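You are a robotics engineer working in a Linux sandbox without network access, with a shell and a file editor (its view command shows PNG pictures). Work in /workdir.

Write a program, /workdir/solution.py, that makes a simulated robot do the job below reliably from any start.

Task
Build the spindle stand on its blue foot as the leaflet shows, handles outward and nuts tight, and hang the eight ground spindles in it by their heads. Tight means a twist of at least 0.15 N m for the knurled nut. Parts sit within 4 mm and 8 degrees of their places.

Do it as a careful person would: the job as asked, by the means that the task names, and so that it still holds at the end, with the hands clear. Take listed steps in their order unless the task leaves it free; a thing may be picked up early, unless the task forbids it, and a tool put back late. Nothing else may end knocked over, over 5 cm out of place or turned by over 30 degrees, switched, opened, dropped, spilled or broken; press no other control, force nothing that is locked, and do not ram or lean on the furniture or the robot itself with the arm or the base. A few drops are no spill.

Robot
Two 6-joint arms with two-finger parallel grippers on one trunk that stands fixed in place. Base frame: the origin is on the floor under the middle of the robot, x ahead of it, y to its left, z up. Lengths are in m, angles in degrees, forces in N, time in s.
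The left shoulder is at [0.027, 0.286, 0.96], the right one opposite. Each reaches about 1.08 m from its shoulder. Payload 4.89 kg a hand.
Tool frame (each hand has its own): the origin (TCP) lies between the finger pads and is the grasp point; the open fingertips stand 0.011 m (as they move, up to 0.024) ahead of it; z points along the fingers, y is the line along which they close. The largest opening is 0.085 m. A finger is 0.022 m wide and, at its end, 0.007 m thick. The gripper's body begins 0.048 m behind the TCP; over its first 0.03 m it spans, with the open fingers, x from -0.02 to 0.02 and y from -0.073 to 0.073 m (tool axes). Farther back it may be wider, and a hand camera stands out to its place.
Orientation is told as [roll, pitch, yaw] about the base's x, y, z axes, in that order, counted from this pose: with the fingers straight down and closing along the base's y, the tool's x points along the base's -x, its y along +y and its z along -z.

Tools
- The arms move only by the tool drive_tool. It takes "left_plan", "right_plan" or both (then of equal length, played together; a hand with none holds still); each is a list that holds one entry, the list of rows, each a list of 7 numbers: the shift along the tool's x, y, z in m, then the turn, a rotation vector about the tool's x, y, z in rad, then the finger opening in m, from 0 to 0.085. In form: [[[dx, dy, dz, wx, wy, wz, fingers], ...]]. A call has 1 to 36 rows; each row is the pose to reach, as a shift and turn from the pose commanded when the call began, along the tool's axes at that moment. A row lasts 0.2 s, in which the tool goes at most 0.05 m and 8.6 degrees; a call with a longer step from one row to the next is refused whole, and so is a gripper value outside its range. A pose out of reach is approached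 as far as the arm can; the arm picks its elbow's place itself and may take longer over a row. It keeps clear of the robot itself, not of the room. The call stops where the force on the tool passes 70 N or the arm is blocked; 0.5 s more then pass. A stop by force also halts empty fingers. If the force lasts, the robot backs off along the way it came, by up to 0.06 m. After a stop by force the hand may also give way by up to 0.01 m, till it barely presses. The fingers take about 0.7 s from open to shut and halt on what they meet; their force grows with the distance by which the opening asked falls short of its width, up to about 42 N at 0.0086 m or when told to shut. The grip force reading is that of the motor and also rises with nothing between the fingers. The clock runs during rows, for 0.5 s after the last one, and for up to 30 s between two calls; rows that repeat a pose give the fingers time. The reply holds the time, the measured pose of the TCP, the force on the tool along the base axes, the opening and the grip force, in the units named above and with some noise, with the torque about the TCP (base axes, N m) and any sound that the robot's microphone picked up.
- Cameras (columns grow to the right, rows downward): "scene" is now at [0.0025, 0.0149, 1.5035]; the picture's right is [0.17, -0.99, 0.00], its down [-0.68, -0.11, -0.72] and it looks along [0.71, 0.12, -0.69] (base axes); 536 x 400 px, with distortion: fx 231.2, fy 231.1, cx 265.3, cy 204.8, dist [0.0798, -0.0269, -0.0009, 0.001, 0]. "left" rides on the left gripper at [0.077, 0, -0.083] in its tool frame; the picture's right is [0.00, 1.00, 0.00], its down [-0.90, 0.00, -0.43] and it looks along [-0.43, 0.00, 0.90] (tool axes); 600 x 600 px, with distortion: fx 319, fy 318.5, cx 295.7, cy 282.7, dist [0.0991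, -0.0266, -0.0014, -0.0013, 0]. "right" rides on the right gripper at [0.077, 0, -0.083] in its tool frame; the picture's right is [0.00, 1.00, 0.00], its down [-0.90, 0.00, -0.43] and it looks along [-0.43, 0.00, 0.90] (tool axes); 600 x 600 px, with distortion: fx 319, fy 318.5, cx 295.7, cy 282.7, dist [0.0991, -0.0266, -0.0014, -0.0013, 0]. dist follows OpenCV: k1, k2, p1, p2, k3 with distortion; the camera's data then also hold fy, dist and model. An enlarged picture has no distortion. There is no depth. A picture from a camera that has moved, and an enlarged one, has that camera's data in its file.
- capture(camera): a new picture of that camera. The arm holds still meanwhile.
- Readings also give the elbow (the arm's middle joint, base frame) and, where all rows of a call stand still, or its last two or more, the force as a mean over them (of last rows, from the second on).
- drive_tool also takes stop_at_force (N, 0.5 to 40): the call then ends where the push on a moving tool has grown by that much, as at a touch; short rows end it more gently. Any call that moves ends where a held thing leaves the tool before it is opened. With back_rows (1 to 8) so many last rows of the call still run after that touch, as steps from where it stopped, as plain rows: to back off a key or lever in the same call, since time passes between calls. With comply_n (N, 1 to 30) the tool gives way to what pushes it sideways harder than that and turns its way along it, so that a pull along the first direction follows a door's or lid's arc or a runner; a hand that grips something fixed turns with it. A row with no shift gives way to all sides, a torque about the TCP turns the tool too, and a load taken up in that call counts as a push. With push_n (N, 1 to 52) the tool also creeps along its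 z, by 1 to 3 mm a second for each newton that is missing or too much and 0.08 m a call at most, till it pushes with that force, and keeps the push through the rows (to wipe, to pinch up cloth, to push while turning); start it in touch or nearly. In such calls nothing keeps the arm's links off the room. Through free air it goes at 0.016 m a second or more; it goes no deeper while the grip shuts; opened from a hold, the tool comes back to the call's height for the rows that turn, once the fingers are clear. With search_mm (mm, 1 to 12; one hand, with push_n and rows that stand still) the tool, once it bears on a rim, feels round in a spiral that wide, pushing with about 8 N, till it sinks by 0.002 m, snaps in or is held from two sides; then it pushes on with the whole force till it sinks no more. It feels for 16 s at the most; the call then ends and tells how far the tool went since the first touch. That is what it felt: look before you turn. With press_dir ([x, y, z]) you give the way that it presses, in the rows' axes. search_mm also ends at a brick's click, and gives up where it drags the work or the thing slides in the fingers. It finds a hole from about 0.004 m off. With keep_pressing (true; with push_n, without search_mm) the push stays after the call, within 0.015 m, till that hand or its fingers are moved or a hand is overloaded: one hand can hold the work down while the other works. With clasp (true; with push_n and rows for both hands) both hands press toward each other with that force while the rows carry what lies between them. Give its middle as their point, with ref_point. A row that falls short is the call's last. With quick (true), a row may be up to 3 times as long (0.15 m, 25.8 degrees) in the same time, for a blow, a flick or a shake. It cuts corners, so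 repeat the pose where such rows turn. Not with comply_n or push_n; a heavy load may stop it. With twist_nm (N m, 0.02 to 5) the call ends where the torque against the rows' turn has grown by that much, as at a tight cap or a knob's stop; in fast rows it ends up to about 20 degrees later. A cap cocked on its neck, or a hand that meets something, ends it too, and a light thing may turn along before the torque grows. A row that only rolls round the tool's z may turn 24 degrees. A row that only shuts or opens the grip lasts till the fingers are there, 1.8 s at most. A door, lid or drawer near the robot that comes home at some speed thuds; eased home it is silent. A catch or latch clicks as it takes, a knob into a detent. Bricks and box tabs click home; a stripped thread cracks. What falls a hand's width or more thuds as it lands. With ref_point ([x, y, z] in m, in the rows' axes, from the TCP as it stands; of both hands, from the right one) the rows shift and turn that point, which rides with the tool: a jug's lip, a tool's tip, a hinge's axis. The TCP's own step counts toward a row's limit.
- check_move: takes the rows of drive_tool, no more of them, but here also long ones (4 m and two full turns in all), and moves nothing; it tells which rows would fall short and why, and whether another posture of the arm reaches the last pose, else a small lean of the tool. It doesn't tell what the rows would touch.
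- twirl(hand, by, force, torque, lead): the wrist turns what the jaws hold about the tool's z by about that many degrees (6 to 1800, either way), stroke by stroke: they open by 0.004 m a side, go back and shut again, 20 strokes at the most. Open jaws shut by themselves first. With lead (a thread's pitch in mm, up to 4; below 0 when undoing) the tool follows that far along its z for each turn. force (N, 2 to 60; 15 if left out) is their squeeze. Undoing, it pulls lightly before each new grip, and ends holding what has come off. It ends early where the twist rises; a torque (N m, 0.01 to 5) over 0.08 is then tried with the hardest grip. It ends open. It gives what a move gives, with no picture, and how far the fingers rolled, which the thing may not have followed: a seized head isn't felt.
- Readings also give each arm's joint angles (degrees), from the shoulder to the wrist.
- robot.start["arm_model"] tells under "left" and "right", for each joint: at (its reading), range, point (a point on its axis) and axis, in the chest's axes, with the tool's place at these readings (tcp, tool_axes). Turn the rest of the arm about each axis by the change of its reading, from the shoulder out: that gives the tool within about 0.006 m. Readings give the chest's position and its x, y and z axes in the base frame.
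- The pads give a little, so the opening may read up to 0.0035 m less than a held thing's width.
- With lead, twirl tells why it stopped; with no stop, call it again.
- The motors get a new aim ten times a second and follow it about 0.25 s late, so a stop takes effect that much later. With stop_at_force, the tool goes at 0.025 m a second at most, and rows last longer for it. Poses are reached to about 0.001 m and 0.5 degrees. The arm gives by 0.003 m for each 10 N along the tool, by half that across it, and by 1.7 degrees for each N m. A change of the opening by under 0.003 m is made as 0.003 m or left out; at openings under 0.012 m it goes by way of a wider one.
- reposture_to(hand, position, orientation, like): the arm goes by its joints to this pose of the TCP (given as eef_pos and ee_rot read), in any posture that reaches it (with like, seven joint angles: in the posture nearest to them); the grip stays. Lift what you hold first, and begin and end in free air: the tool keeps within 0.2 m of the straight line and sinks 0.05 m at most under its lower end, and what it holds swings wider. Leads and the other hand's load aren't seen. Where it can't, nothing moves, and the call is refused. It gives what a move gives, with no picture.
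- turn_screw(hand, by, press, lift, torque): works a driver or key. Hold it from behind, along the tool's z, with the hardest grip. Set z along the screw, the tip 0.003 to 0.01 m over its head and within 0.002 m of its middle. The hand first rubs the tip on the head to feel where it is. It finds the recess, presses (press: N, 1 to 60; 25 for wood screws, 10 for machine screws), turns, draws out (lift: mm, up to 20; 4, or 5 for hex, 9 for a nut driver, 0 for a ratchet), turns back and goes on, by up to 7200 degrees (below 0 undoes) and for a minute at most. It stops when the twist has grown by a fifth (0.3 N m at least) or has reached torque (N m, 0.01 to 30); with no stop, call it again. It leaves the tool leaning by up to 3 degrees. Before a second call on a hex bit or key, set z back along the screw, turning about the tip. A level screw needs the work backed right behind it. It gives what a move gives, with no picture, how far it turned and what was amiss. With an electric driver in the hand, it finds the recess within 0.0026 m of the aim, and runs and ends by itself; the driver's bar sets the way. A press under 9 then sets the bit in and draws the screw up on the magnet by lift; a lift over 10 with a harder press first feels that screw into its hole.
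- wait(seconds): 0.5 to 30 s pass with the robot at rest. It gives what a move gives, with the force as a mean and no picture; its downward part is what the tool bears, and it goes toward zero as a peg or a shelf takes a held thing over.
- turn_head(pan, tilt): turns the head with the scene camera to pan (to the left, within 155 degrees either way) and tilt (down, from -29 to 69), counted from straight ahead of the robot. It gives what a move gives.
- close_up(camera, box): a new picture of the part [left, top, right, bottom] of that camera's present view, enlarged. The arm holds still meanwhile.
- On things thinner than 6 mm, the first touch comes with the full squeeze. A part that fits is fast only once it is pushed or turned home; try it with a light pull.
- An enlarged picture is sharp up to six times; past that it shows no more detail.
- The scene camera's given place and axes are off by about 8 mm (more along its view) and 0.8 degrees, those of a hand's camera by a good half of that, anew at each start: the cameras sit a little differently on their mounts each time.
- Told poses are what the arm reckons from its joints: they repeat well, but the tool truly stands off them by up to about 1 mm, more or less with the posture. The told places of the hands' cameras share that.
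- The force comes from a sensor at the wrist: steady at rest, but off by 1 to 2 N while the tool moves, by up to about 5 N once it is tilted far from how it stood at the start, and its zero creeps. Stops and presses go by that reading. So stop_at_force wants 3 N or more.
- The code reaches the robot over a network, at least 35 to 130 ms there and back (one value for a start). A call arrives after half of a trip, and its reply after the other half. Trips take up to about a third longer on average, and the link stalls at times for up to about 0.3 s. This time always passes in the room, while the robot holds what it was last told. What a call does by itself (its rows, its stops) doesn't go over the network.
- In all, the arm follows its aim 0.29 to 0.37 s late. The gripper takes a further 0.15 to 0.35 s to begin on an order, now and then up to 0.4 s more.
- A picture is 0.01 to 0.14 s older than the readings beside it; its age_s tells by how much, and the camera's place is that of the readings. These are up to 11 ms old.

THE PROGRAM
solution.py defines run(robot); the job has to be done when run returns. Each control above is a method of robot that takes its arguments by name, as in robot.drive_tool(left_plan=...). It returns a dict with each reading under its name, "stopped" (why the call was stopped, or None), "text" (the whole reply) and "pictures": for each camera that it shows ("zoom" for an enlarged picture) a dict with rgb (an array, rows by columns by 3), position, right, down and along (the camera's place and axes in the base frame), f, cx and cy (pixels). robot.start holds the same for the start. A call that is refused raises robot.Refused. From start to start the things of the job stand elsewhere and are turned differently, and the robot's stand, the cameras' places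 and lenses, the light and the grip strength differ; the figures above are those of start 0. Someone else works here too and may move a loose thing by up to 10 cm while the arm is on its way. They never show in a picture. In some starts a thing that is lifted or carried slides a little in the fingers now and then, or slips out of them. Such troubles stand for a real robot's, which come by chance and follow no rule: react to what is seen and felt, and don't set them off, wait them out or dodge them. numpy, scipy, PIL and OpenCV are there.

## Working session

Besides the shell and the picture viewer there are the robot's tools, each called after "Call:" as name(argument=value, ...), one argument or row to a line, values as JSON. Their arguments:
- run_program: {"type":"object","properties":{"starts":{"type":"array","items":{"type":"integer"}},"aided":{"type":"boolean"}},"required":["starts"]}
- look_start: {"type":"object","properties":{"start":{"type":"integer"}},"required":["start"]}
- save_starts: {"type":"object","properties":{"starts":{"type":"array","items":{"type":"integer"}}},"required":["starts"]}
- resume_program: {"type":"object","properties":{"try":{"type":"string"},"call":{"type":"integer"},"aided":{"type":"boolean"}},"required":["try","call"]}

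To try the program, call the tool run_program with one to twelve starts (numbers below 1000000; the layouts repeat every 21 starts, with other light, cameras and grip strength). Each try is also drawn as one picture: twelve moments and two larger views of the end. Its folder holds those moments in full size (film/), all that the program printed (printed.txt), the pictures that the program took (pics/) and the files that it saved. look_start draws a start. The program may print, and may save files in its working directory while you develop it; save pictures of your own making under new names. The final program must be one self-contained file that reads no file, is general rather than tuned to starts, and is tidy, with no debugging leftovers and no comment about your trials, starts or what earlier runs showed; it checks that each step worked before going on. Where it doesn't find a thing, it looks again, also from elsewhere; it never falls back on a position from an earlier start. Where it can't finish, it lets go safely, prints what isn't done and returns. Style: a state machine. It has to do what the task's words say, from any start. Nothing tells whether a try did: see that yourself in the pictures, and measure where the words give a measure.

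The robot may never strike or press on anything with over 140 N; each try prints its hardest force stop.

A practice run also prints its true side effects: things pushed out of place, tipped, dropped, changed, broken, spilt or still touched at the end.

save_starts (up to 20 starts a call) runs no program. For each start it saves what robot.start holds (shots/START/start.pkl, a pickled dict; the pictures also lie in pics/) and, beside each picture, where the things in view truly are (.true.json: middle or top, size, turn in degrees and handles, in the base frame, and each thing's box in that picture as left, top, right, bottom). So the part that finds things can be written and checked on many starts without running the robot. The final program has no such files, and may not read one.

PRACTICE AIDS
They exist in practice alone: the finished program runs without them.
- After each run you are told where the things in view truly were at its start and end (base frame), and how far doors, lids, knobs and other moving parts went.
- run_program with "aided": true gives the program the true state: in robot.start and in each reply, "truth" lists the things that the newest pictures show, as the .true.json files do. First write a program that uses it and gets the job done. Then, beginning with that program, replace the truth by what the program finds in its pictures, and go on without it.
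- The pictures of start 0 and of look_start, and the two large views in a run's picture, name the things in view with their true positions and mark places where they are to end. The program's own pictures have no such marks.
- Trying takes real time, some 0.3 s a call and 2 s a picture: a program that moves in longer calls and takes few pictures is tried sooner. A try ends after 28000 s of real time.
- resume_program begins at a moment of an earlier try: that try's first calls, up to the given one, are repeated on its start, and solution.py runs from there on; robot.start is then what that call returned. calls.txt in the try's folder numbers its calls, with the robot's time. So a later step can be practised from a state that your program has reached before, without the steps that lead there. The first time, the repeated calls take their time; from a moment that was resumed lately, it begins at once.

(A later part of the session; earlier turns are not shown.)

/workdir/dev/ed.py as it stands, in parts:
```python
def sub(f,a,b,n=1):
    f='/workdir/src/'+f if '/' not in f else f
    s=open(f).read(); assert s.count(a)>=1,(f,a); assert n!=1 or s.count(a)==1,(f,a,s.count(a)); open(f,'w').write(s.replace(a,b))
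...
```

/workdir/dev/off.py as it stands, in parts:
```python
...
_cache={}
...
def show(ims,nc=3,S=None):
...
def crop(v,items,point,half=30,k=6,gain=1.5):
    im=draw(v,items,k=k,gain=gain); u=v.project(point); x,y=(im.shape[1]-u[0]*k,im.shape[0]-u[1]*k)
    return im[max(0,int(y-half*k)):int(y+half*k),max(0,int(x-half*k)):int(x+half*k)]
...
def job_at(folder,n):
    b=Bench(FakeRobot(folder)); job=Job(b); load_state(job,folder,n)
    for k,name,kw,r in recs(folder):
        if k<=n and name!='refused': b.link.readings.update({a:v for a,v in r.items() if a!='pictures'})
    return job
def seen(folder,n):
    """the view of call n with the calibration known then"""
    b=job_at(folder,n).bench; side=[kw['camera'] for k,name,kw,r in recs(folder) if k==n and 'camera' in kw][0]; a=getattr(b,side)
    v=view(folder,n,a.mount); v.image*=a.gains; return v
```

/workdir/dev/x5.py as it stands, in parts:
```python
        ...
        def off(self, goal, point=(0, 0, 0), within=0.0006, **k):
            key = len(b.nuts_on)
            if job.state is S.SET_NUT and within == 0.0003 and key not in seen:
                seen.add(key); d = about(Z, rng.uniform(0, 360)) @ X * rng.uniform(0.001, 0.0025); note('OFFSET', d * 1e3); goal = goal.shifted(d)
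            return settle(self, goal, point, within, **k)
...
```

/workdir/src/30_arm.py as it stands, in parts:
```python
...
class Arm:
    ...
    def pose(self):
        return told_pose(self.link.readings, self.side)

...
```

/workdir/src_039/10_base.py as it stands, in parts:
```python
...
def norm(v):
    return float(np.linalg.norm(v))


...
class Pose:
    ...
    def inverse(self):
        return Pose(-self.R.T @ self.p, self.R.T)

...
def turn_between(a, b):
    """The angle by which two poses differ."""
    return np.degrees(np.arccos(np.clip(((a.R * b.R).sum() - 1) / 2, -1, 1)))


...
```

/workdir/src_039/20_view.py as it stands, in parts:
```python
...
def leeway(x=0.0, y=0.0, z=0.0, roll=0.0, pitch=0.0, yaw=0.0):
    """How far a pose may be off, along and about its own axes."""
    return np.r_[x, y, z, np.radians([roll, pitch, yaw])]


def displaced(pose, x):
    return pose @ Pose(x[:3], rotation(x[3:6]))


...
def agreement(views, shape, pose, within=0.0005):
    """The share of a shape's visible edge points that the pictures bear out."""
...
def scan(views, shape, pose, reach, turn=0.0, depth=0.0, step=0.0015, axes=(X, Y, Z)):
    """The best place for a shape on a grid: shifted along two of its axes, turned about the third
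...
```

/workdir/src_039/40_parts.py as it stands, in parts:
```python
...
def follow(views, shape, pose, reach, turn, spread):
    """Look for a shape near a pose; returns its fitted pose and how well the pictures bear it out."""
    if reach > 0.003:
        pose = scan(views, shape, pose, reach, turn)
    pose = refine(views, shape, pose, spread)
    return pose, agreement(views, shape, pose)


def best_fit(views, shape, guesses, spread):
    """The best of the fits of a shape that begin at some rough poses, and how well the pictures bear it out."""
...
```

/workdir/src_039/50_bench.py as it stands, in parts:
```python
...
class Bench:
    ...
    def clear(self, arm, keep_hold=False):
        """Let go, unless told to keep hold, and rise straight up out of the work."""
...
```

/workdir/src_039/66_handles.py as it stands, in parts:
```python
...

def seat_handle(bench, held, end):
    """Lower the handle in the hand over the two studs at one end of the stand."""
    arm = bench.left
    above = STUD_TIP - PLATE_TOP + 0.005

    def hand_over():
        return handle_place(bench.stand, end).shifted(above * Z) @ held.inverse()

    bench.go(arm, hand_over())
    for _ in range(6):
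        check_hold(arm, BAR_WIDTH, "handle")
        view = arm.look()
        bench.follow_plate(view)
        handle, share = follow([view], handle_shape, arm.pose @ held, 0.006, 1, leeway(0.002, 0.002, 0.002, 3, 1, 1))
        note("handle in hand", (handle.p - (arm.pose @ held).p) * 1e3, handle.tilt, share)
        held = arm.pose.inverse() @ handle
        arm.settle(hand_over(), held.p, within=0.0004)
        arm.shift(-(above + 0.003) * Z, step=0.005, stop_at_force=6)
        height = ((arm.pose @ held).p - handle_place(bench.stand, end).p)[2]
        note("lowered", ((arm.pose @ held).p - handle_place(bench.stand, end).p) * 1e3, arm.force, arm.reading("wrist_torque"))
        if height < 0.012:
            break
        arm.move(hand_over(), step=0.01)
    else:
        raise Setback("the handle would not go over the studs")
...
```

View /workdir/pics/m.png

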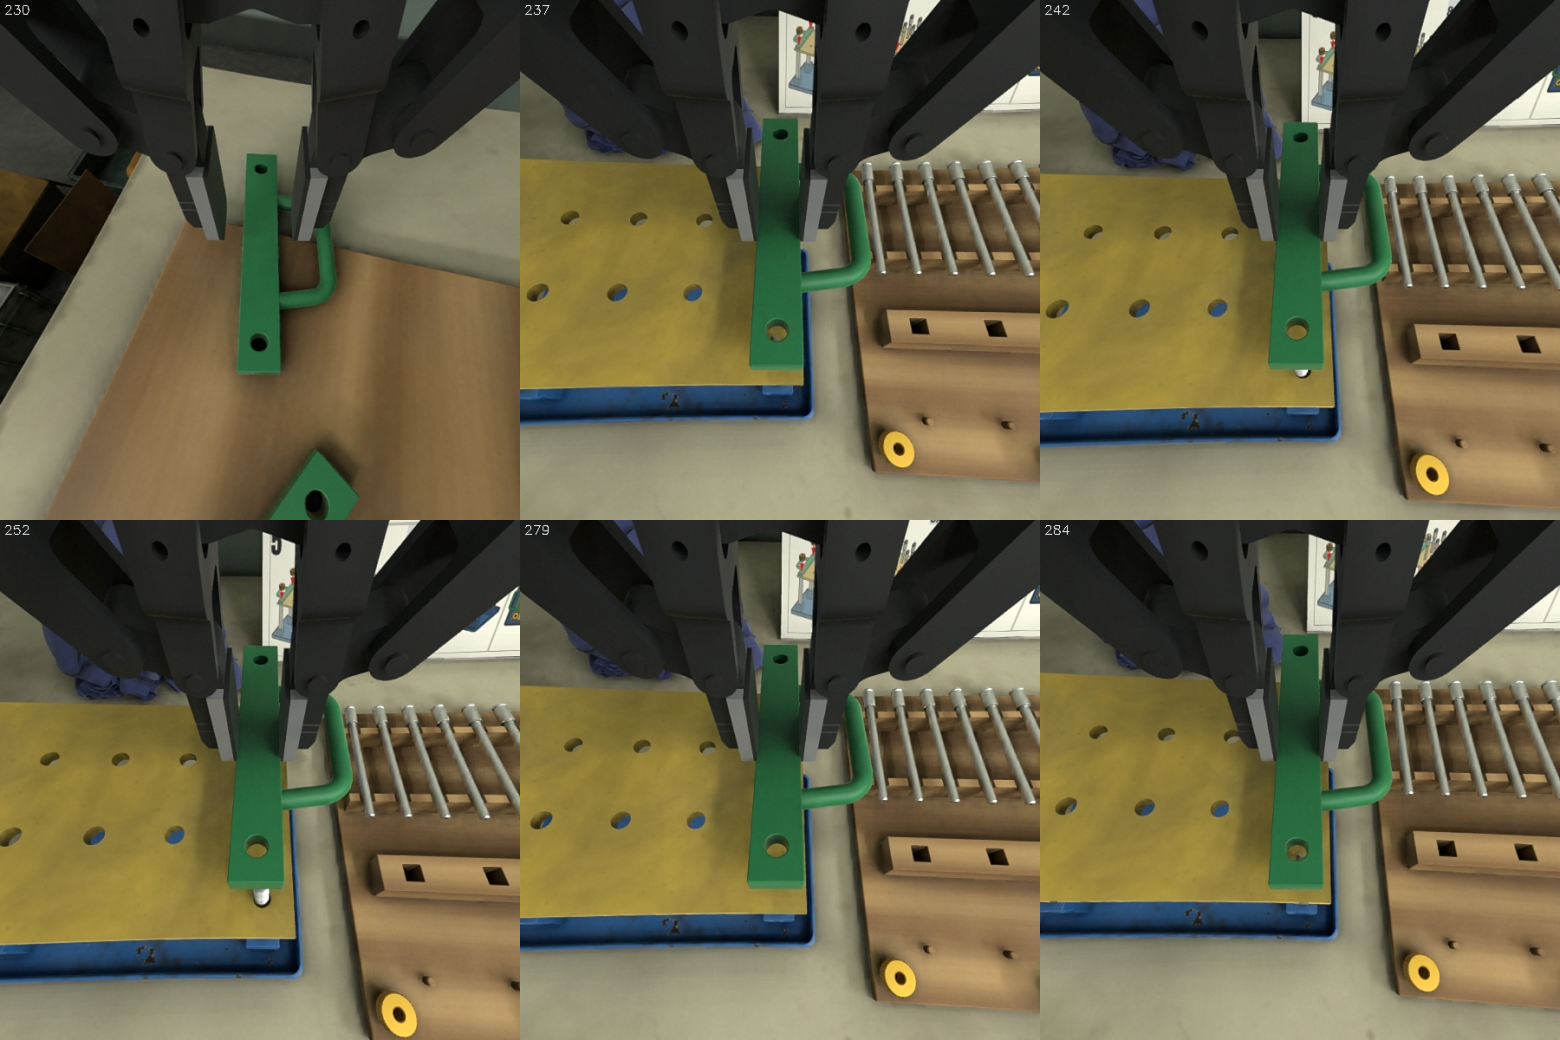

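```bash
cd /workdir && grep -n "def handle_shape" -A22 src/40_parts.py; sed -n '/^def scan/,/^def calibrate/p' src/20_view.py | head -150; cat > /tmp/a.py <<'E'
exec(open('dev/off.py').read())
print=_b.print
f='040_start221'
job=job_at(f,237); b=job.bench; held=job.held; arm=b.left
v=seen(f,237); g=arm.pose@held
h,share=follow([v], handle_shape, g, 0.006, 1, leeway(0.002, 0.002, 0.002, 3, 1, 1))
print((h.p-g.p)*1e3,share,h.tilt, agreement([v],handle_shape,g,0.0005))
h2,share=follow([v], handle_shape, g, 0, 0, leeway(0.002, 0.002, 0.002, 3, 1, 1))
print((h2.p-g.p)*1e3,share,h2.tilt)
show([crop(v,[(handle_shape,p)],g.p,half=170,k=2,gain=1.1) for p in (g,h,h2)],nc=3,S=600)
E
python3 /tmp/a.py
```

```text
121:def handle_shape(eye):
122-    """A handle's frame lies in the middle of its bar's upper face, x toward the loop."""
123-    loop = Pose([0.0335, 0, -0.005], about(X, 90))
124-    return joined([circle(0.05 * Y, 0.0038, 16), circle(-0.05 * Y, 0.0038, 16),
125-                   segment([-0.009, -0.062, 0], [-0.009, 0.062, 0], -X, 14),
126-                   segment([0.009, -0.062, 0], [0.009, 0.062, 0], X, 14),
127-                   *(segment([-0.009, y, 0], [0.009, y, 0], y * Y, 4) for y in (-0.062, 0.062)),
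128-                   rod_outline(loop.inverse()(eye), 0.004, -0.02, 0.02, 6).placed(loop)])
129-
130-
131-def rod_points(length):
132-    return np.linspace(0, length, 9)[:, None] * Z
133-
134-
135-def box_corners(half_x, half_y, low, high):
136-    return np.array(list(product((-half_x, half_x), (-half_y, half_y), (low, high))))
137-
138-
139-def find_flat(views, test, boxes, centre, half, cell, yaws, rim):
140-    """The best place for a flat thing of one colour, and a score up to 1."""
141-    plan = Plan(centre, half, cell)
142-    return plan.match(plan.votes(views, test), boxes, yaws, rim)
143-
def scan(views, shape, pose, reach, turn=0.0, depth=0.0, step=0.0015, axes=(X, Y, Z)):
    """The best place for a shape on a grid: shifted along two of its axes, turned about the third
    and moved by up to `depth` along the first view's line of sight."""
    def grid(limit, pitch):
        return np.arange(-round(limit / pitch), round(limit / pitch) + 1) * pitch

    first, second, third = (pose.R @ axis for axis in axes)
    runs = [grid(limit, step) for limit in np.broadcast_to(reach, 2)]
    shifts = (runs[0][:, None, None] * first + runs[1][None, :, None] * second).reshape(-1, 3)
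    models = [seen_from(view, shape, pose) for view in views]
    images = [view.smooth(0.45 * step * view.pixels_per_metre(pose.p)) for view in views]
    arm = max(np.linalg.norm(np.cross(models[0].points, axes[2]), axis=1).max(), step)
    best = (-1.0, pose)
    for angle, nearer in product(grid(np.radians(turn), step / arm), grid(depth, 3 * step)):
        trial, score = pose.turned(third * angle).shifted(nearer * unit(views[0].pose.p - pose.p)), 0.0
        for view, model, image in zip(views, models, images):
            edges = model.placed(trial)
            places = edges.points + shifts[:, None]
            before, after = (view.project(places + k * 0.7 * step * edges.across) for k in (-1, 1))
            a, b = sample(image, before), sample(image, after)
            strength = np.clip(contrast(a, b, edges.sign, (a + b).mean(-1, keepdims=True) / 2), 0, 0.35)
            score = score + np.where(view.shows(before) & view.shows(after), strength, 0.04).mean(1)
        if score.max() > best[0]:
            best = (score.max(), trial.shifted(shifts[score.argmax()]))
    return best[1]


# ---------------------------------------------------------------- fitting outlines


def all_directions(count):
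    """Directions spread evenly over the sphere, from straight up to straight down."""
    height = 1 - (2 * np.arange(count) + 1) / count
    turn = np.arange(count) * np.pi * (3 - np.sqrt(5))
    return np.c_[np.sqrt(1 - height ** 2)[:, None] * np.c_[np.cos(turn), np.sin(turn)], height]


def touching_planes(view, patch):
    """The planes through the camera that touch a patch of its picture all round, each as a normal and an offset."""
    rays = unit(view.ray(cv2.convexHull(np.argwhere(patch)[:, ::-1].astype(np.float32))[:, 0]))
    sight = unit(rays.mean(0))
    flat = rays / (rays @ sight)[:, None] - sight
    first = unit(np.cross(sight, view.pose.R[:, 0]))
    outward = np.array([about(sight, angle) @ first for angle in range(0, 360, 12)])
    normals = unit(outward - (flat @ outward.T).max(0)[:, None] * sight)
    return np.c_[normals, normals @ view.pose.p]


def fit_between(planes, reaches, tolerance):
    """For each attitude of a body, given as its reach along each plane's normal: its best place and the misfit."""
    normals, aims = planes[:, :3], planes[:, 3] - reaches
    weights = np.ones_like(aims)
    for _ in range(6):
        middles = np.linalg.solve(np.einsum("kn,ni,nj->kij", weights, normals, normals, optimize=True),
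                                  ((weights * aims) @ normals)[..., None])[..., 0]
        misses = middles @ normals.T - aims
        weights = 1 / (1 + (misses / tolerance) ** 2)
    return middles, np.minimum(np.abs(misses), 2.5 * tolerance).mean(1)


def fit_patches(views, patches, corners):
    """The pose, z not downward, at which a body with these corners fills a patch in each picture; or None."""
    outlines = [touching_planes(view, patch) for view, patch in zip(views, patches) if patch is not None]
    if len(outlines) < 2:
        return None
    planes = np.vstack(outlines)
    ups = Rotation.from_rotvec([swing(Z, up) for up in all_directions(400)[:200]]).as_matrix()
    trials = (ups[:, None] @ np.array([about(Z, yaw) for yaw in range(0, 360, 8)])).reshape(-1, 3, 3)
    chance = np.random.default_rng(0)
    for spread in (5, 3, 2, 1, 0.5, 0.3):
        reaches = np.max([trials @ corner @ planes[:, :3].T for corner in corners], axis=0)
        middles, misfits = fit_between(planes, reaches, 0.0006 * max(spread, 1.5))
        best = Pose(middles[misfits.argmin()], trials[misfits.argmin()])
        nudges = Rotation.from_rotvec(np.radians(spread) * chance.normal(size=(60, 3))).as_matrix()
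        trials = (nudges[:, None] @ trials[np.argsort(misfits)[:8]]).reshape(-1, 3, 3)
    return best


# ---------------------------------------------------------------- colours and maps


def tints(rgb):
    """Red and blue against green (logarithms), and the brightness."""
    rgb = rgb.astype(np.float32) + 4
    return np.log(rgb[..., 0] / rgb[..., 1]), np.log(rgb[..., 2] / rgb[..., 1]), rgb.mean(-1)


def is_blue(rgb):
    red, blue, _ = tints(rgb)
    return (red < -0.25) & (blue > 0.15)


def is_green(rgb):
    red, blue, _ = tints(rgb)
    return (red < -0.3) & (blue < -0.1)


def is_yellow(rgb):
    red, blue, _ = tints(rgb)
    return (blue < -0.5) & (blue + 1.2 * red < -0.36) & (red > -0.12)


def is_brass(rgb):
    red, blue, _ = tints(rgb)
    return (blue < -0.75) & (blue + 0.8 * red < -0.55)


def is_wood(rgb):
    red, blue, _ = tints(rgb)
    return (red > 0.11) & (red - blue > 0.45) & ~is_yellow(rgb)


def patch_of(view, test, bridge=1, near=None):
    """The largest patch of a colour in a picture, or that nearest to a place; gaps of `bridge` pixels don't part it."""
    mask = cv2.morphologyEx((test(view.smooth(1)) & (view.clear > 0)).astype(np.uint8), cv2.MORPH_OPEN, np.ones((3, 3)))
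    _, labels, stats, middles = cv2.connectedComponentsWithStats(cv2.dilate(mask, np.ones((bridge, bridge))))
    large = [k for k in range(1, len(stats)) if (mask[labels == k] > 0).sum() > 500]
    best = min(large, key=lambda k: -stats[k, 4] if near is None else norm(middles[k] - view.project(near)), default=None)
    return None if best is None else (labels == best) & (mask > 0)


class Plan:
    """A square piece of a level plane, seen from above; rows run along x and columns along y."""

    def __init__(self, centre, half, cell):
        self.cell = cell
        run = np.arange(-round(half / cell), round(half / cell) + 1) * cell
        self.points = centre + run[:, None, None] * X + run[None, :, None] * Y

    def colours(self, view):
        """The colour of each cell in a picture, and whether the picture shows that cell."""
        pixels = view.project(self.points)
        middle = self.points[len(self.points) // 2, len(self.points) // 2]
        image = view.smooth(0.3 * self.cell * view.pixels_per_metre(middle))
        ahead = (self.points - view.pose.p) @ view.pose.R[:, 2] > 0.03
        return sample(image, pixels), view.shows(pixels) & ahead

    def votes(self, views, test):
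        """From 1 where the pictures show the colour to -1 where they do not; 0 where none shows."""
        total = shown = 0.0
        for view in views:
            colours, seen = self.colours(view)
            total, shown = total + seen * (2.0 * test(colours) - 1), shown + seen
        return (total / np.maximum(shown, 1)).astype(np.float32)

    def stencil(self, boxes, yaw, margin=0.0):
        """A mask of boxes (x, y, half length, half width), turned by yaw, on this plan's grid."""
        radius = max(np.hypot(abs(x) + a + margin, abs(y) + b + margin) for x, y, a, b in boxes)
        local = Plan(np.zeros(3), radius, self.cell).points @ about(Z, yaw)
        return np.any([(np.abs(local[..., 0] - x) <= a + margin) & (np.abs(local[..., 1] - y) <= b + margin)
[-5.2555 -2.5849  0.3039] 0.6857142857142857 2.299487885590689 0.34782608695652173
[-0.0148 -1.3417 -0.5448] 0.5441176470588235 0.5222079161935498
```

View /workdir/pics/m.png

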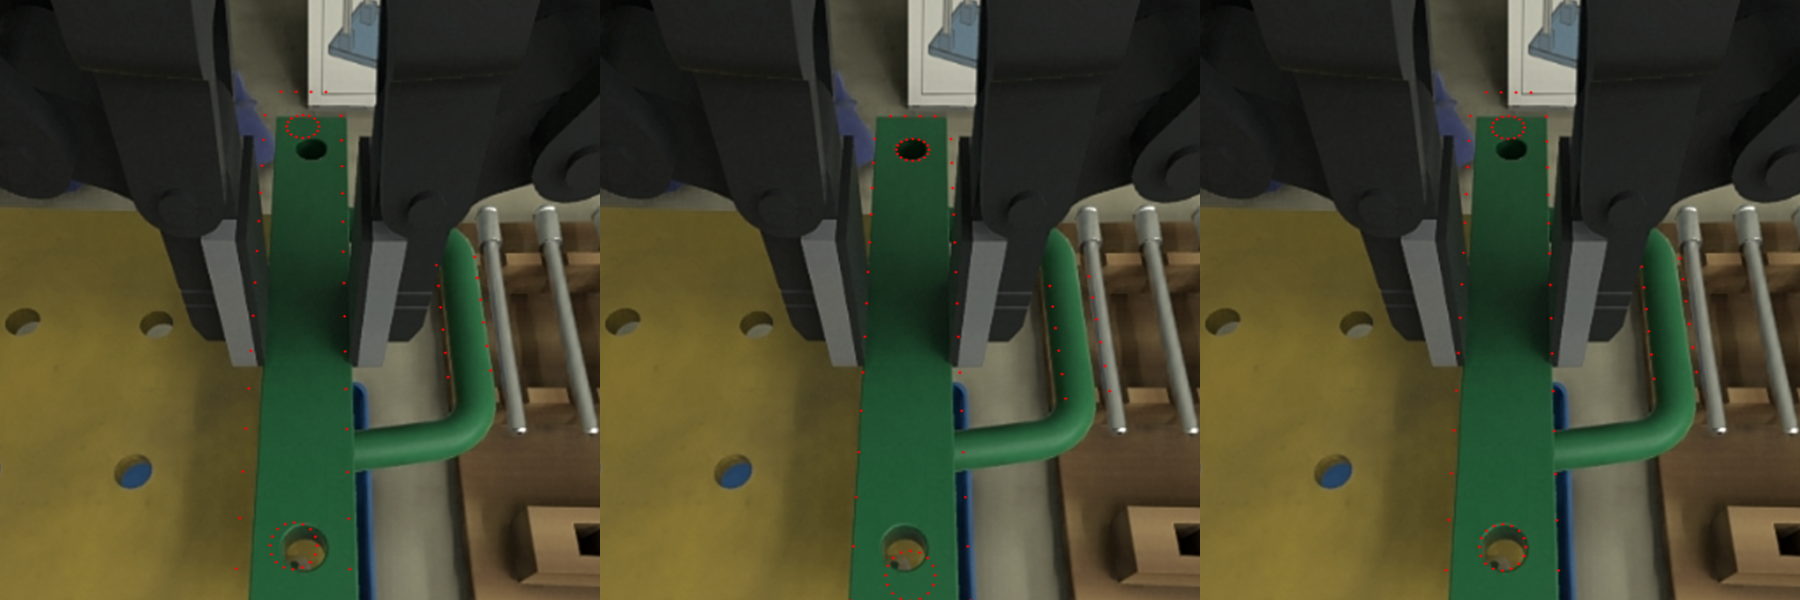

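```bash
cd /workdir && sed -n '/^def follow/,/^def scan/p' src/20_view.py | head -40; grep -n "def best_fit" -A12 src/*.py; grep -n "def displaced" -A6 src/*.py;  grep -n "def leeway" -A5 src/*.py; sed -n '/^def seat_leg/,$p' src/62_legs.py; sed -n '/^def plate_in_hand/,$p;' src/64_plate.py | head -90
```

```text
src/40_parts.py:153:def best_fit(views, shape, guesses, spread):
src/40_parts.py-154-    """The best of the fits of a shape that begin at some rough poses, and how well the pictures bear it out."""
src/40_parts.py-155-    best = (None, 0.0)
src/40_parts.py-156-    for guess in guesses:
src/40_parts.py-157-        if guess is not None and best[1] < 0.8:
src/40_parts.py-158-            pose = refine(views, shape, guess, spread, (0.0035, 0.002, 0.0012, 0.0008))
src/40_parts.py-159-            best = max(best, (pose, agreement(views, shape, pose)), key=lambda fit: fit[1])
src/40_parts.py-160-            note("  fit", shape.__name__, pose.p, pose.yaw, pose.tilt, agreement(views, shape, pose))
src/40_parts.py-161-    return best
src/40_parts.py-162-
src/40_parts.py-163-
src/40_parts.py-164-def calibrate(views, poses, shape):
src/40_parts.py-165-    """A camera's mount, from views of one thing that was fitted in each alone; and the misfit left."""
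src/20_view.py:216:def displaced(pose, x):
src/20_view.py-217-    return pose @ Pose(x[:3], rotation(x[3:6]))
src/20_view.py-218-
src/20_view.py-219-
src/20_view.py-220-def seen_from(view, shape, pose):
src/20_view.py-221-    return shape(pose.inverse()(view.pose.p))
src/20_view.py-222-
src/20_view.py:211:def leeway(x=0.0, y=0.0, z=0.0, roll=0.0, pitch=0.0, yaw=0.0):
src/20_view.py-212-    """How far a pose may be off, along and about its own axes."""
src/20_view.py-213-    return np.r_[x, y, z, np.radians([roll, pitch, yaw])]
src/20_view.py-214-
src/20_view.py-215-
src/20_view.py-216-def displaced(pose, x):
def seat_leg(bench, held, corner):
    """Put the leg in the hand into a socket."""
    arm = bench.left
    socket = bench.stand @ Pose(CORNERS[corner])

    def hand_over(height):
        """The hand's pose that puts the leg upright, square with the socket and this high over it."""
        poses = [socket @ Pose(height * Z, about(Z, turn)) @ held.inverse() for turn in (0, 90, 180, 270)]
        return max(poses, key=lambda pose: pose.R[0, 2])

    def depth():
        return (socket.p - (arm.pose @ held).p)[2]

    bench.go(arm, hand_over(0.07))
    held = carry_leg(arm, held)
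    arm.move(hand_over(0.025), step=0.02)
    check_hold(arm, LEG_SIDE, "leg")
    view = arm.look()
    socket, share = follow([view], socket_shape, socket, 0.005, 0, leeway(0.002, 0.002))
    note("hover", (socket.p - bench.stand(CORNERS[corner])) * 1e3, share)
    if share < 0.5:
        raise Setback("the socket is no longer where it was")
    held = arm.pose.inverse() @ leg_in_hand(view, arm.pose @ held)
    for attempt in range(8):
        arm.settle(hand_over(0.003), held.p, within=0.0003)
        arm.shift(-0.015 * Z, step=0.003, stop_at_force=5)
        note("down", ((arm.pose @ held).p - socket.p) * 1e3, arm.force)
        if depth() > 0.006:
            break
        check_hold(arm, LEG_SIDE, "leg")
        view = arm.look_at([socket(0.014 * d) for d in (X, -X, Y, -Y)] + [socket(0.02 * Z)], 6)
        socket = refine([view], socket_shape, socket, leeway(0.0005, 0.0005))
        leg = arm.pose @ held
        end = scan([view], leg_end, Pose(at_height(leg.p, socket.p[2]), leg.R), 0.009, step=0.0005)
        end = refine([view], leg_end, end, leeway(0.001, 0.001), (0.0008, 0.0005))
        note("touch", (end.p - socket.p) * 1e3, agreement([view], socket_shape, socket), agreement([view], leg_end, end))
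        if attempt and norm(level(end.p - leg.p)) > 0.0025:
            # So large a change after the first touch means that the leg has swung in the fingers.
            pads = arm.pose(0.008 * Z)
            end = Pose(end.p, rotation(swing(leg.p - pads, end.p - pads)) @ end.R)
        held = arm.pose.inverse() @ end
        if attempt >= 3 and norm(end.p - socket.p) < 0.001:
            arm.feel(6, 0.001)
            if depth() > 0.003:
                break
        arm.shift(0.004 * Z)
    else:
        raise Setback("the leg would not enter its socket")
    arm.shift(-(SOCKET_DEPTH + 0.005 - depth()) * Z, step=0.004, stop_at_force=10)
    if depth() < 0.01:
        raise Setback("the leg sticks in its socket")
    if depth() < SOCKET_DEPTH - 0.004:
        arm.feel(20, 0.001)
    note("home", ((arm.pose @ held).p - socket.p) * 1e3, arm.force)
    arm.grip(0.035)
    arm.shift(-0.06 * arm.pose.R[:, 2])
    place = socket @ Pose(-SOCKET_DEPTH * Z)
    leg, share = follow([arm.look()], leg_shape, place, 0, 0, leeway(0.0005, 0.0005, 0.003, 0.5, 0.5))
    note("seated", (leg.p - place.p) * 1e3, leg.tilt, share)
    if share < 0.5 or norm(leg.p - place.p) > 0.003:
        raise Setback("the leg does not stand in its socket")
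```

```bash
cd /workdir && python3 - <<'E'
import glob,re
import numpy as np
rows={}
for d in sorted(glob.glob('/workdir/runs/03[0-9]_start*')+glob.glob('/workdir/runs/040_start*')):
    try: t=open(d+'/log.txt').read()
    except: continue
    for m in re.finditer(r'^#(\d+) (\w+) in hand \[([^\]]*)\](.*)$',t,re.M):
        v=np.array(m.group(3).split(),float)
        rows.setdefault(m.group(2),[]).append((np.linalg.norm(v),d.split('/')[-1],m.group(1),v.round(1),m.group(4)[:70]))
for k,r in rows.items():
    r.sort(key=lambda x:-x[0]); print(k,len(r),'median',round(np.median([x[0] for x in r]),2))
    for x in r[:7]: print('   ',*x[1:])
h=[x for x in rows['handle'] if float(x[4].split()[-1])<0.7]
print(len(h),sorted({(x[1],x[2],x[4].split()[-1]) for x in h}))
E
```

```text
plate 107 median 1.21
    030_start111 230 [-4.6  2.7 -0.4]  0.0527 0.2549 0.767 0.0054
    040_start212 185 [-4.   3.  -1.6]  0.2531 0.2393 0.8523 0.0055
    040_start1000 217 [-4.6 -1.9  0.7]  -0.6075 0.1002 0.8239 0.0061
    035_start122 210 [-4.4  0.3 -1.3]  0.0357 0.0984 0.5455 0.0044
    039_start138 263 [ 2.4 -3.8 -0.1]  -0.0017 0.4794 0.5568 0.0045
    030_start101 199 [-3.8 -0.6 -2. ]  -0.0005 0.3682 0.8977 0.0038
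    040_start1002 207 [-4.1 -0.3 -1.3]  0.2708 0.2354 0.767 0.0046
handle 108 median 2.32
    030_start102 251 [6.9 0.4 0.1]  1.3601 0.5231
    030_start102 240 [-5.8  1.8  0.2]  0.2006 0.4928
    035_start115 322 [-5.8  0.8 -0.7]  0.5455 0.8382
    040_start221 237 [-5.3 -2.6  0.3]  2.2995 0.6857
    035_start116 344 [-5.3  0.3 -0.3]  0.4439 0.7246
    039_start140 243 [-5.   0.7 -1.6]  0.2599 0.7714
    039_start127 324 [-5.2 -0.3  0.3]  0.3434 0.7647
nut 140 median 0.54
    039_start138 400 [-1.6  0.1 -0. ] 
    030_start103 393 [ 0.9 -1.   0. ] 
    035_start116 587 [-0.8  0.7 -0. ] 
    039_start127 547 [-1.  -0.2  0. ] 
    030_start108 304 [-0.9 -0.4 -0. ] 
    039_start143 355 [ 1.   0.2 -0. ] 
    030_start106 590 [-1. -0.  0.] 
spindle 220 median 1.31
    039_start139 881 [-0.7 -2.8 -0.5]  0.9143 tip [ 3.291   0.7649 -0.0036] 1.0
    040_start207 344 [-0.1  2.7 -0.8]  0.973 tip [ 1.1793  3.0573 -0.0128] 0.9032
    039_start139 739 [-0.7 -2.4 -0.8]  0.9706 tip [2.0189 0.5311 0.0028] 1.0
    039_start139 990 [-1.2 -2.3 -0.5]  0.9143 tip [ 2.4258  0.9383 -0.0067] 0.9355
    039_start139 922 [-1.2 -2.2 -0.5]  1.0 tip [3.1716 0.7209 0.0037] 1.0
    039_start136 779 [-0.9  2.4 -0.5]  1.0 tip [ 1.1041 -1.0061 -0.0058] 1.0
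    030_start101 754 [-1.4  2.  -0.6]  1.0 tip [ 1.6396 -1.522   0.0003] 1.0
13 [('030_start102', '240', '0.4928'), ('030_start102', '247', '0.5571'), ('030_start102', '251', '0.5231'), ('040_start206', '262', '0.6714'), ('040_start210', '296', '0.6912'), ('040_start221', '237', '0.6857'), ('040_start221', '242', '0.5972'), ('040_start221', '247', '0.6667'), ('040_start221', '252', '0.6111'), ('040_start221', '259', '0.625'), ('040_start221', '265', '0.6667'), ('040_start221', '279', '0.6912'), ('040_start221', '284', '0.4857')]
```

```bash
cd /workdir && grep -n "^def follow" -A8 src/*.py | cut -d- -f3- ; sed -n '/^def carry_leg/,/^def seat_leg/p' src/62_legs.py; sed -n '/^def leg_in_hand/,/^def /p' src/62_legs.py | head -30; sed -n '/^def seat_plate/,$p' src/64_plate.py; cat > /tmp/a.py <<'E'
exec(open('dev/off.py').read())
import re
print=_b.print
note=lambda *a:None
def handle_in_hand(view, guess):
    guesses = (scan([view], handle_shape, displaced(guess, leeway(z=z, roll=roll)), 0.008, 1)
               for roll, z in product((0, 6, -6), (0, -0.004, -0.008, 0.004)))
    return best_fit([view], handle_shape, guesses, leeway(0.002, 0.002, 0.003, 3, 1, 1))
for d in sorted(glob.glob('/workdir/runs/03[09]_start*')+glob.glob('/workdir/runs/040_start*')):
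    f=d.split('/')[-1]; t=open(d+'/log.txt').read()
    for m in re.finditer(r'^#(\d+) handle in hand \[([^\]]*)\](.*)$',t,re.M):
        n=int(m.group(1)); old=float(m.group(3).split()[-1])
        if old>0.76 and n%5: continue
        job=job_at(f,n); arm=job.bench.left; v=seen(f,n); g=arm.pose@job.held
        t0=time.process_time(); h,share=handle_in_hand(v,g)
        print(f,n,'old',np.array(m.group(2).split(),float).round(1),old,'new',((h.p-g.p)*1e3).round(1),round(h.tilt,1),round(share,2),round(time.process_time()-t0,1))
    _cache.clear()
E
python3 /tmp/a.py
```

```text
src/40_parts.py:145:def follow(views, shape, pose, reach, turn, spread):
    """Look for a shape near a pose; returns its fitted pose and how well the pictures bear it out."""
    if reach > 0.003:
        pose = scan(views, shape, pose, reach, turn)
    pose = refine(views, shape, pose, spread)
    return pose, agreement(views, shape, pose)


def best_fit(views, shape, guesses, spread):
def carry_leg(arm, held):
    """See how the leg sits in the fingers now, and leave room under it for sliding; returns its pose in the hand."""
    check_hold(arm, LEG_SIDE, "leg")
    held = arm.pose.inverse() @ leg_in_hand(arm.look(), arm.pose @ held)
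    arm.load = held(rod_points(LEG_LENGTH + LEG_SLIDE) - LEG_SLIDE * Z)
    return held


def fetch_leg(bench):
    """Take the nearest leg from the rack; returns its pose in the hand."""
    arm = bench.left
    leg = bench.standing_legs.pop(0)
    grasp = leg_grasp(bench, leg)
    bench.go(arm, grasp.shifted(-0.045 * grasp.R[:, 2]), 0.035)
    seen, share = follow([arm.look()], leg_shape, leg, 0, 0, leeway(0.0005, 0.001))
    note("leg", (seen.p - leg.p) * 1e3, share)
    if share < 0.4:
        raise Setback("the leg is no longer where it was")
    take(arm, grasp.shifted(seen.p - leg.p), 0.04, LEG_SIDE)
    held = arm.pose.inverse() @ seen
    lift(arm, (BLOCK_HEIGHT + LEG_SLIDE + 0.015) * Z, "leg")
    slid = carry_leg(arm, held)
    if norm(slid.p - held.p) > 0.005:
        lift(arm, norm(slid.p - held.p) * Z, "leg")
    return slid


def fetch_lying_leg(bench, leg):
    """Take a leg that lies flat as it will be held over its socket; returns its pose in the hand, or None."""
    arm = bench.left
    seat = bench.stand @ leg_place(first_missing(range(len(CORNERS)), bench.legs_in)) @ Pose(np.zeros(3), about(Z, 90))
    ways = list(product((0.095, 0.105), (65, 60), (-0.001, 0.002), [0]))
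    for grasp, hold, width in rod_grasps(bench, arm, LEG, leg, ways if abs(leg.tilt - 90) < 3 else []):
        if bench.allows(arm, seat @ hold) and room([seat @ hold], 0.035, bench.all_things(arm))[0] > 0.002:
            note("lying leg", hold.p, grasp.R[:, 2])
            held = take_rod(bench, arm, LEG, grasp, hold, width)
            arm.load = held(rod_points(LEG_LENGTH + LEG_SLIDE) - LEG_SLIDE * Z)
            return held
    return None


def seat_leg(bench, held, corner):
def leg_in_hand(view, leg):
    """Measure the leg in the fingers; that it has slid up in them counts only if its end shows there."""
    face = max((X, -X, Y, -Y), key=lambda out: out @ leg.inverse()(view.pose.p))
    leg = scan([view], leg_sides, leg, (0.004, 0), step=0.0005, axes=(np.cross(Z, face), face, Z))
    slide = leg_slide(view, leg, face)
    slid = leg @ Pose(-slide * Z)
    gain = agreement([view], leg_end, slid, 0.001) - agreement([view], leg_end, leg, 0.001)
    if slide > 0.004 or slide < -0.004 and gain > 0.1:
        leg = slid
    leg = refine([view], held_leg, leg, leeway(0.001, 0.001, 0.002, 1, 1), (0.002, 0.0015, 0.001))
    note("leg in hand", slide * 1e3, leg.tilt, agreement([view], leg_end, leg))
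    return leg


def find_legs(bench):
def seat_plate(bench, held):
    """Lower the plate over the four studs, guided by the right camera."""
    arm, eye = bench.left, bench.right
    middle = bench.stand(PLATE_TOP * Z)
    views = [bench.view(eye, middle, 0.3, lean=20, turn=turn) for turn in (-10, 35)]
    stand, share = follow(views, foot_with(bench.legs_in), bench.stand, 0.006, 1, leeway(0.002, 0.002, 0.001, yaw=1))
    note("stand by right", stand.p, stand.yaw, share)
    if share < 0.5:
        raise Setback("the stand is no longer where it was")
    over = over_studs(bench, held)
    if over is None:
        raise Setback("the hand cannot bring the plate over the studs")
    over = stand @ bench.stand.inverse() @ over
    bench.go(arm, over @ held.inverse())
    for allowed in (0.001, 0.001, 0.001, 0.0013, 0.0013, 0.0016, 0.0016):
        check_hold(arm, PLATE_THICKNESS, "plate")
        view = eye.look()
        plate = scan([view], plate_shape, arm.pose @ held, 0.012, 4, 0.005)
        plate, share = follow([view], plate_shape, plate, 0, 0, leeway(0.002, 0.002, 0.003, 2, 2, 2))
        held = arm.pose.inverse() @ plate
        miss = max(norm(level(plate(corner) - over(corner))) for corner in CORNERS)
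        note("plate in hand", (plate.p - over.p) * 1e3, plate.yaw - over.yaw, plate.tilt, share, miss)
        if miss > allowed or plate.tilt > 700 * allowed:
            arm.settle(over @ held.inverse(), held.p, within=0.0004, askew=0.3)
            continue
        arm.shift(-0.041 * Z, step=0.005, stop_at_force=8)
        note("lowered", ((arm.pose @ held).p - stand.p) * 1e3, arm.force, arm.reading("wrist_torque"))
        if (arm.pose @ held).p[2] < stand.p[2] + STUD_TIP - 0.008:
            break
        arm.move(over @ held.inverse(), step=0.01)
    else:
        raise Setback("the plate would not go over the studs")
    arm.grip(0.03)
    arm.shift(-0.05 * arm.pose.R[:, 2])
    place = stand @ Pose(PLATE_TOP * Z)
    plate, share = follow([eye.look()], plate_shape, place, 0, 0, leeway(0.002, 0.002, 0.003, 2, 2, 2))
    note("plate seated", (plate.p - place.p) * 1e3, plate.tilt, share)
    if share < 0.45 or norm(plate.p - place.p) > 0.004 or plate.tilt > 2:
        raise Setback("the plate does not lie on the legs")
030_start102 240 old [-5.8  1.8  0.2] 0.4928 new [ 2.1  1.7 -4.5] 1.4 0.81 0.1
030_start102 247 old [ 0.5  0.3 -0.5] 0.5571 new [ 2.9  1.5 -5. ] 0.8 0.84 0.1
030_start102 251 old [6.9 0.4 0.1] 0.5231 new [ 3.7  1.7 -7.1] 0.7 0.93 0.2
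030_start108 250 old [-4.3 -1.1  0.2] 0.8857 new [-4.3 -1.1  0.3] 1.0 0.89 0.1
030_start108 273 old [-2.7 -0.6 -0.6] 0.7536 new [-0.4 -0.6 -5.2] 1.6 0.9 0.2
030_start110 270 old [-0.1  1.2  0.3] 0.7246 new [ 2.7  1.  -3.2] 1.6 0.93 0.1
030_start111 260 old [ 2.4 -0.7 -0.2] 0.7971 new [ 2.5 -0.7 -0.3] 1.5 0.81 0.1
039_start131 225 old [-3.7  1.6 -1. ] 0.7536 new [-2.4  1.5 -3.4] 0.1 0.88 0.1
039_start136 281 old [ 2.6  1.3 -1.5] 0.7568 new [ 2.6  1.2 -1.9] 0.1 0.77 0.4
039_start140 220 old [-1.3  0.6  0.1] 0.9701 new [-1.3  0.6  0.1] 0.6 0.97 0.1
039_start140 250 old [ 3.   0.3 -1.5] 0.7 new [-1.   0.8 -5.3] 0.4 0.85 0.1
040_start1000 247 old [1.1 1.3 0.8] 0.7324 new [1.9 1.3 0.7] 1.1 0.9 0.1
040_start206 262 old [ 0.9  1.1 -1.6] 0.6714 new [ 3.1  0.9 -3.7] 1.1 0.92 0.1
040_start207 225 old [1.2 1.1 0.5] 0.8955 new [1.2 1.1 0.5] 1.4 0.9 0.1
040_start207 250 old [ 2.1  1.8 -1.7] 0.9275 new [ 2.1  1.8 -1.8] 0.5 0.93 0.1
040_start210 270 old [-1.1 -1.4 -0.5] 0.9571 new [-1.1 -1.4 -0.5] 0.3 0.96 0.1
040_start210 296 old [ 1.2 -1.3  0.8] 0.6912 new [ 3.5 -1.6 -3.1] 0.5 0.87 0.1
040_start215 281 old [0.6 0.1 0.5] 0.7206 new [ 0.3  0.1 -4.7] 2.4 0.83 0.1
040_start215 310 old [-0.5  0.6  0.3] 0.7647 new [ 1.7  0.5 -2.8] 0.9 0.93 0.1
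040_start221 237 old [-5.3 -2.6  0.3] 0.6857 new [ 0.7 -1.9 -5.2] 1.2 1.0 0.1
040_start221 242 old [-2.9 -0.1  1. ] 0.5972 new [ 0.4 -1.7 -4.6] 1.0 0.89 0.4
040_start221 247 old [-0.9  0.   1.4] 0.6667 new [ 0.8 -2.  -3.4] 3.3 0.81 0.1
040_start221 252 old [0.3 0.3 0.1] 0.6111 new [ 1.2 -1.4 -5.3] 0.6 0.97 0.4
040_start221 259 old [-3.1 -0.4  0.8] 0.625 new [ 1.6 -1.6 -5.7] 0.2 0.99 0.4
040_start221 265 old [ 2.2 -0.   0.1] 0.6667 new [ 1.5 -1.8 -5.4] 0.6 1.0 0.4
040_start221 279 old [ 0.5 -2.5  1.3] 0.6912 new [ 0.2 -1.6 -3.2] 5.5 0.9 0.3
040_start221 284 old [-1.7 -1.8 -0. ] 0.4857 new [-0.3 -1.8 -2.8] 1.4 0.87 0.1
040_start221 310 old [-2.5 -1.2 -1.7] 0.8676 new [-2.5 -1.2 -1.8] 0.4 0.87 0.1
```

```bash
cd /workdir && python3 - <<'E'
exec(open('dev/ed.py').read())
sub('src/66_handles.py','''def seat_handle(bench, held, end):''','''def handle_in_hand(view, handle):
    """Measure the handle in the fingers, in which it may have slid down or tipped."""
    guesses = [displaced(handle, leeway(z=z, roll=roll)) for roll, z in product((0, 6, -6), (0, -0.003, -0.006, -0.009, 0.003))]
    fits = [follow([view], handle_shape, guess, 0.007, 1, leeway(0.002, 0.002, 0.002, 3, 1, 1)) for guess in guesses]
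    seen, share = max(fits, key=lambda fit: fit[1] - 0.005 * turn_between(fit[0], handle))
    note("handle in hand", (seen.p - handle.p) * 1e3, seen.tilt, share)
    return seen


def seat_handle(bench, held, end):''')
sub('src/66_handles.py','''        handle, share = follow([view], handle_shape, arm.pose @ held, 0.006, 1, leeway(0.002, 0.002, 0.002, 3, 1, 1))
        note("handle in hand", (handle.p - (arm.pose @ held).p) * 1e3, handle.tilt, share)
        held = arm.pose.inverse() @ handle
''','''        held = arm.pose.inverse() @ handle_in_hand(view, arm.pose @ held)
''')
E
cat > /tmp/a.py <<'E'
exec(open('dev/off.py').read())
import re
print=_b.print
last=[]
note=lambda *a:last.append(a)
for d in sorted(glob.glob('/workdir/runs/03[09]_start*')+glob.glob('/workdir/runs/040_start*')):
    f=d.split('/')[-1]; t=open(d+'/log.txt').read()
    for m in re.finditer(r'^#(\d+) handle in hand \[([^\]]*)\](.*)$',t,re.M):
        n=int(m.group(1)); old=float(m.group(3).split()[-1])
        job=job_at(f,n); arm=job.bench.left; v=seen(f,n); g=arm.pose@job.held
        t0=time.process_time(); h=handle_in_hand(v,g); share=last[-1][-1]
        o=np.array(m.group(2).split(),float)
        if old<0.76 or share<0.85 or h.tilt>2 or norm((h.p-g.p)*1e3-o)>2.5: print(f,n,'old',o.round(1),old,'new',((h.p-g.p)*1e3).round(1),round(h.tilt,1),round(share,2),round(time.process_time()-t0,1))
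    _cache.clear()
E
python3 /tmp/a.py
```

```text
030_start100 308 old [-0.1 -1.6 -0.2] 0.8615 new [ 1.2 -1.6 -3.2] 1.2 0.93 0.4
030_start101 228 old [0.3 2.2 0.6] 0.7941 new [ 2.2  2.3 -2.7] 0.9 0.91 0.4
030_start102 240 old [-5.8  1.8  0.2] 0.4928 new [ 2.6  1.7 -5.5] 0.9 0.85 0.4
030_start102 247 old [ 0.5  0.3 -0.5] 0.5571 new [ 3.3  1.5 -5.8] 0.3 0.87 0.4
030_start102 251 old [6.9 0.4 0.1] 0.5231 new [ 3.3  1.8 -6.3] 0.4 0.9 0.4
030_start105 237 old [-0.9 -1.   0.6] 0.8824 new [ 0.4 -0.9 -2.1] 0.7 0.97 0.4
030_start105 263 old [-4.1 -0.4  0.5] 0.8235 new [-4.1 -0.4  0.5] 1.0 0.82 0.4
030_start106 357 old [ 0.4 -2.  -0.4] 0.8451 new [ 0.4 -2.  -0.4] 0.7 0.85 0.4
030_start106 384 old [-0.9 -1.5 -0.7] 0.8333 new [-0.9 -1.5 -0.7] 0.2 0.83 0.4
030_start107 216 old [-1.9 -1.1  0.9] 0.8088 new [ 0.3 -1.2 -1.5] 0.5 0.88 0.4
030_start108 273 old [-2.7 -0.6 -0.6] 0.7536 new [-0.5 -0.5 -7.6] 1.7 0.87 0.3
030_start110 244 old [-4.6  0.8 -0. ] 0.7606 new [-1.2  0.8 -5. ] 0.6 0.86 0.4
030_start110 270 old [-0.1  1.2  0.3] 0.7246 new [ 2.6  1.  -3. ] 1.5 0.93 0.4
030_start111 260 old [ 2.4 -0.7 -0.2] 0.7971 new [ 5.2 -1.  -5.5] 1.8 0.94 0.4
039_start127 324 old [-5.2 -0.3  0.3] 0.7647 new [-4.5 -0.2  2.5] 3.2 0.81 0.4
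039_start131 225 old [-3.7  1.6 -1. ] 0.7536 new [-1.7  1.5 -4.7] 0.9 0.9 0.4
039_start131 249 old [-2.8  1.8 -0.5] 0.8286 new [-2.8  1.8 -0.5] 0.8 0.83 0.3
039_start132 243 old [-2.2 -1.7 -0.4] 0.8088 new [ 1.1 -0.7 -6.6] 2.0 0.82 0.3
039_start132 266 old [-1.9 -0.4 -0.2] 0.8406 new [-1.9 -0.4 -0.2] 1.1 0.84 0.3
039_start134 269 old [-2.5 -1.5  0.8] 0.7941 new [-0.3 -1.7 -2.8] 1.1 0.83 0.4
039_start136 249 old [0.6 1.9 0.4] 0.806 new [ 1.9  2.2 -2.2] 1.0 0.93 0.4
039_start136 281 old [ 2.6  1.3 -1.5] 0.7568 new [ 2.6  1.3 -1.5] 0.4 0.76 0.4
039_start139 266 old [-2.5 -1.8  0. ] 0.8 new [-1.5 -1.9 -2. ] 1.1 0.81 0.4
039_start140 243 old [-5.   0.7 -1.6] 0.7714 new [-0.9  0.4 -5.6] 0.7 0.87 0.4
039_start140 250 old [ 3.   0.3 -1.5] 0.7 new [-1.   0.9 -5.6] 0.6 0.85 0.4
039_start141 216 old [-1.9  1.4 -0. ] 0.8382 new [-1.9  1.4 -0. ] 1.1 0.84 0.4
039_start143 247 old [1.  0.4 0.8] 0.8507 new [ 2.6  0.8 -1.9] 1.3 0.93 0.4
039_start144 279 old [1.8 0.6 0.1] 0.7846 new [ 3.6  0.5 -2.4] 0.6 0.85 0.4
040_start1000 247 old [1.1 1.3 0.8] 0.7324 new [ 2.9  1.5 -1.5] 0.3 0.89 0.3
040_start1000 274 old [ 0.2  1.4 -0.5] 0.7714 new [ 2.3  1.3 -2.9] 0.9 0.9 0.3
040_start206 262 old [ 0.9  1.1 -1.6] 0.6714 new [ 3.4  0.9 -4.4] 1.7 0.96 0.4
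040_start207 225 old [1.2 1.1 0.5] 0.8955 new [ 2.8  1.2 -2.4] 0.6 0.9 0.3
040_start210 296 old [ 1.2 -1.3  0.8] 0.6912 new [ 3.3 -1.6 -2.8] 0.4 0.86 0.4
040_start211 254 old [-0.3  1.7  0.8] 0.791 new [ 1.9  1.2 -3. ] 0.6 0.93 0.4
040_start213 217 old [-1.7  1.6  0.3] 0.7971 new [-0.1  1.6 -2.5] 1.1 0.86 0.4
040_start215 281 old [0.6 0.1 0.5] 0.7206 new [ 0.8 -0.1 -1.5] 6.1 0.88 0.4
040_start215 310 old [-0.5  0.6  0.3] 0.7647 new [ 1.6  0.5 -2.7] 0.9 0.93 0.4
040_start221 237 old [-5.3 -2.6  0.3] 0.6857 new [ 0.8 -1.9 -5.5] 1.1 1.0 0.4
040_start221 242 old [-2.9 -0.1  1. ] 0.5972 new [ 2.6 -1.3 -9. ] 2.1 0.93 0.4
040_start221 247 old [-0.9  0.   1.4] 0.6667 new [ 0.  -1.8 -4.4] 0.9 0.94 0.4
040_start221 252 old [0.3 0.3 0.1] 0.6111 new [ 1.3 -1.4 -5.4] 0.4 0.97 0.4
040_start221 259 old [-3.1 -0.4  0.8] 0.625 new [ 2.3 -1.6 -6.7] 0.4 1.0 0.4
040_start221 265 old [ 2.2 -0.   0.1] 0.6667 new [ 1.3 -1.8 -5.1] 0.4 1.0 0.4
040_start221 279 old [ 0.5 -2.5  1.3] 0.6912 new [ 1.3 -1.5 -5.2] 4.3 0.94 0.4
040_start221 284 old [-1.7 -1.8 -0. ] 0.4857 new [ 1.2 -1.5 -5.8] 0.7 0.91 0.4
```

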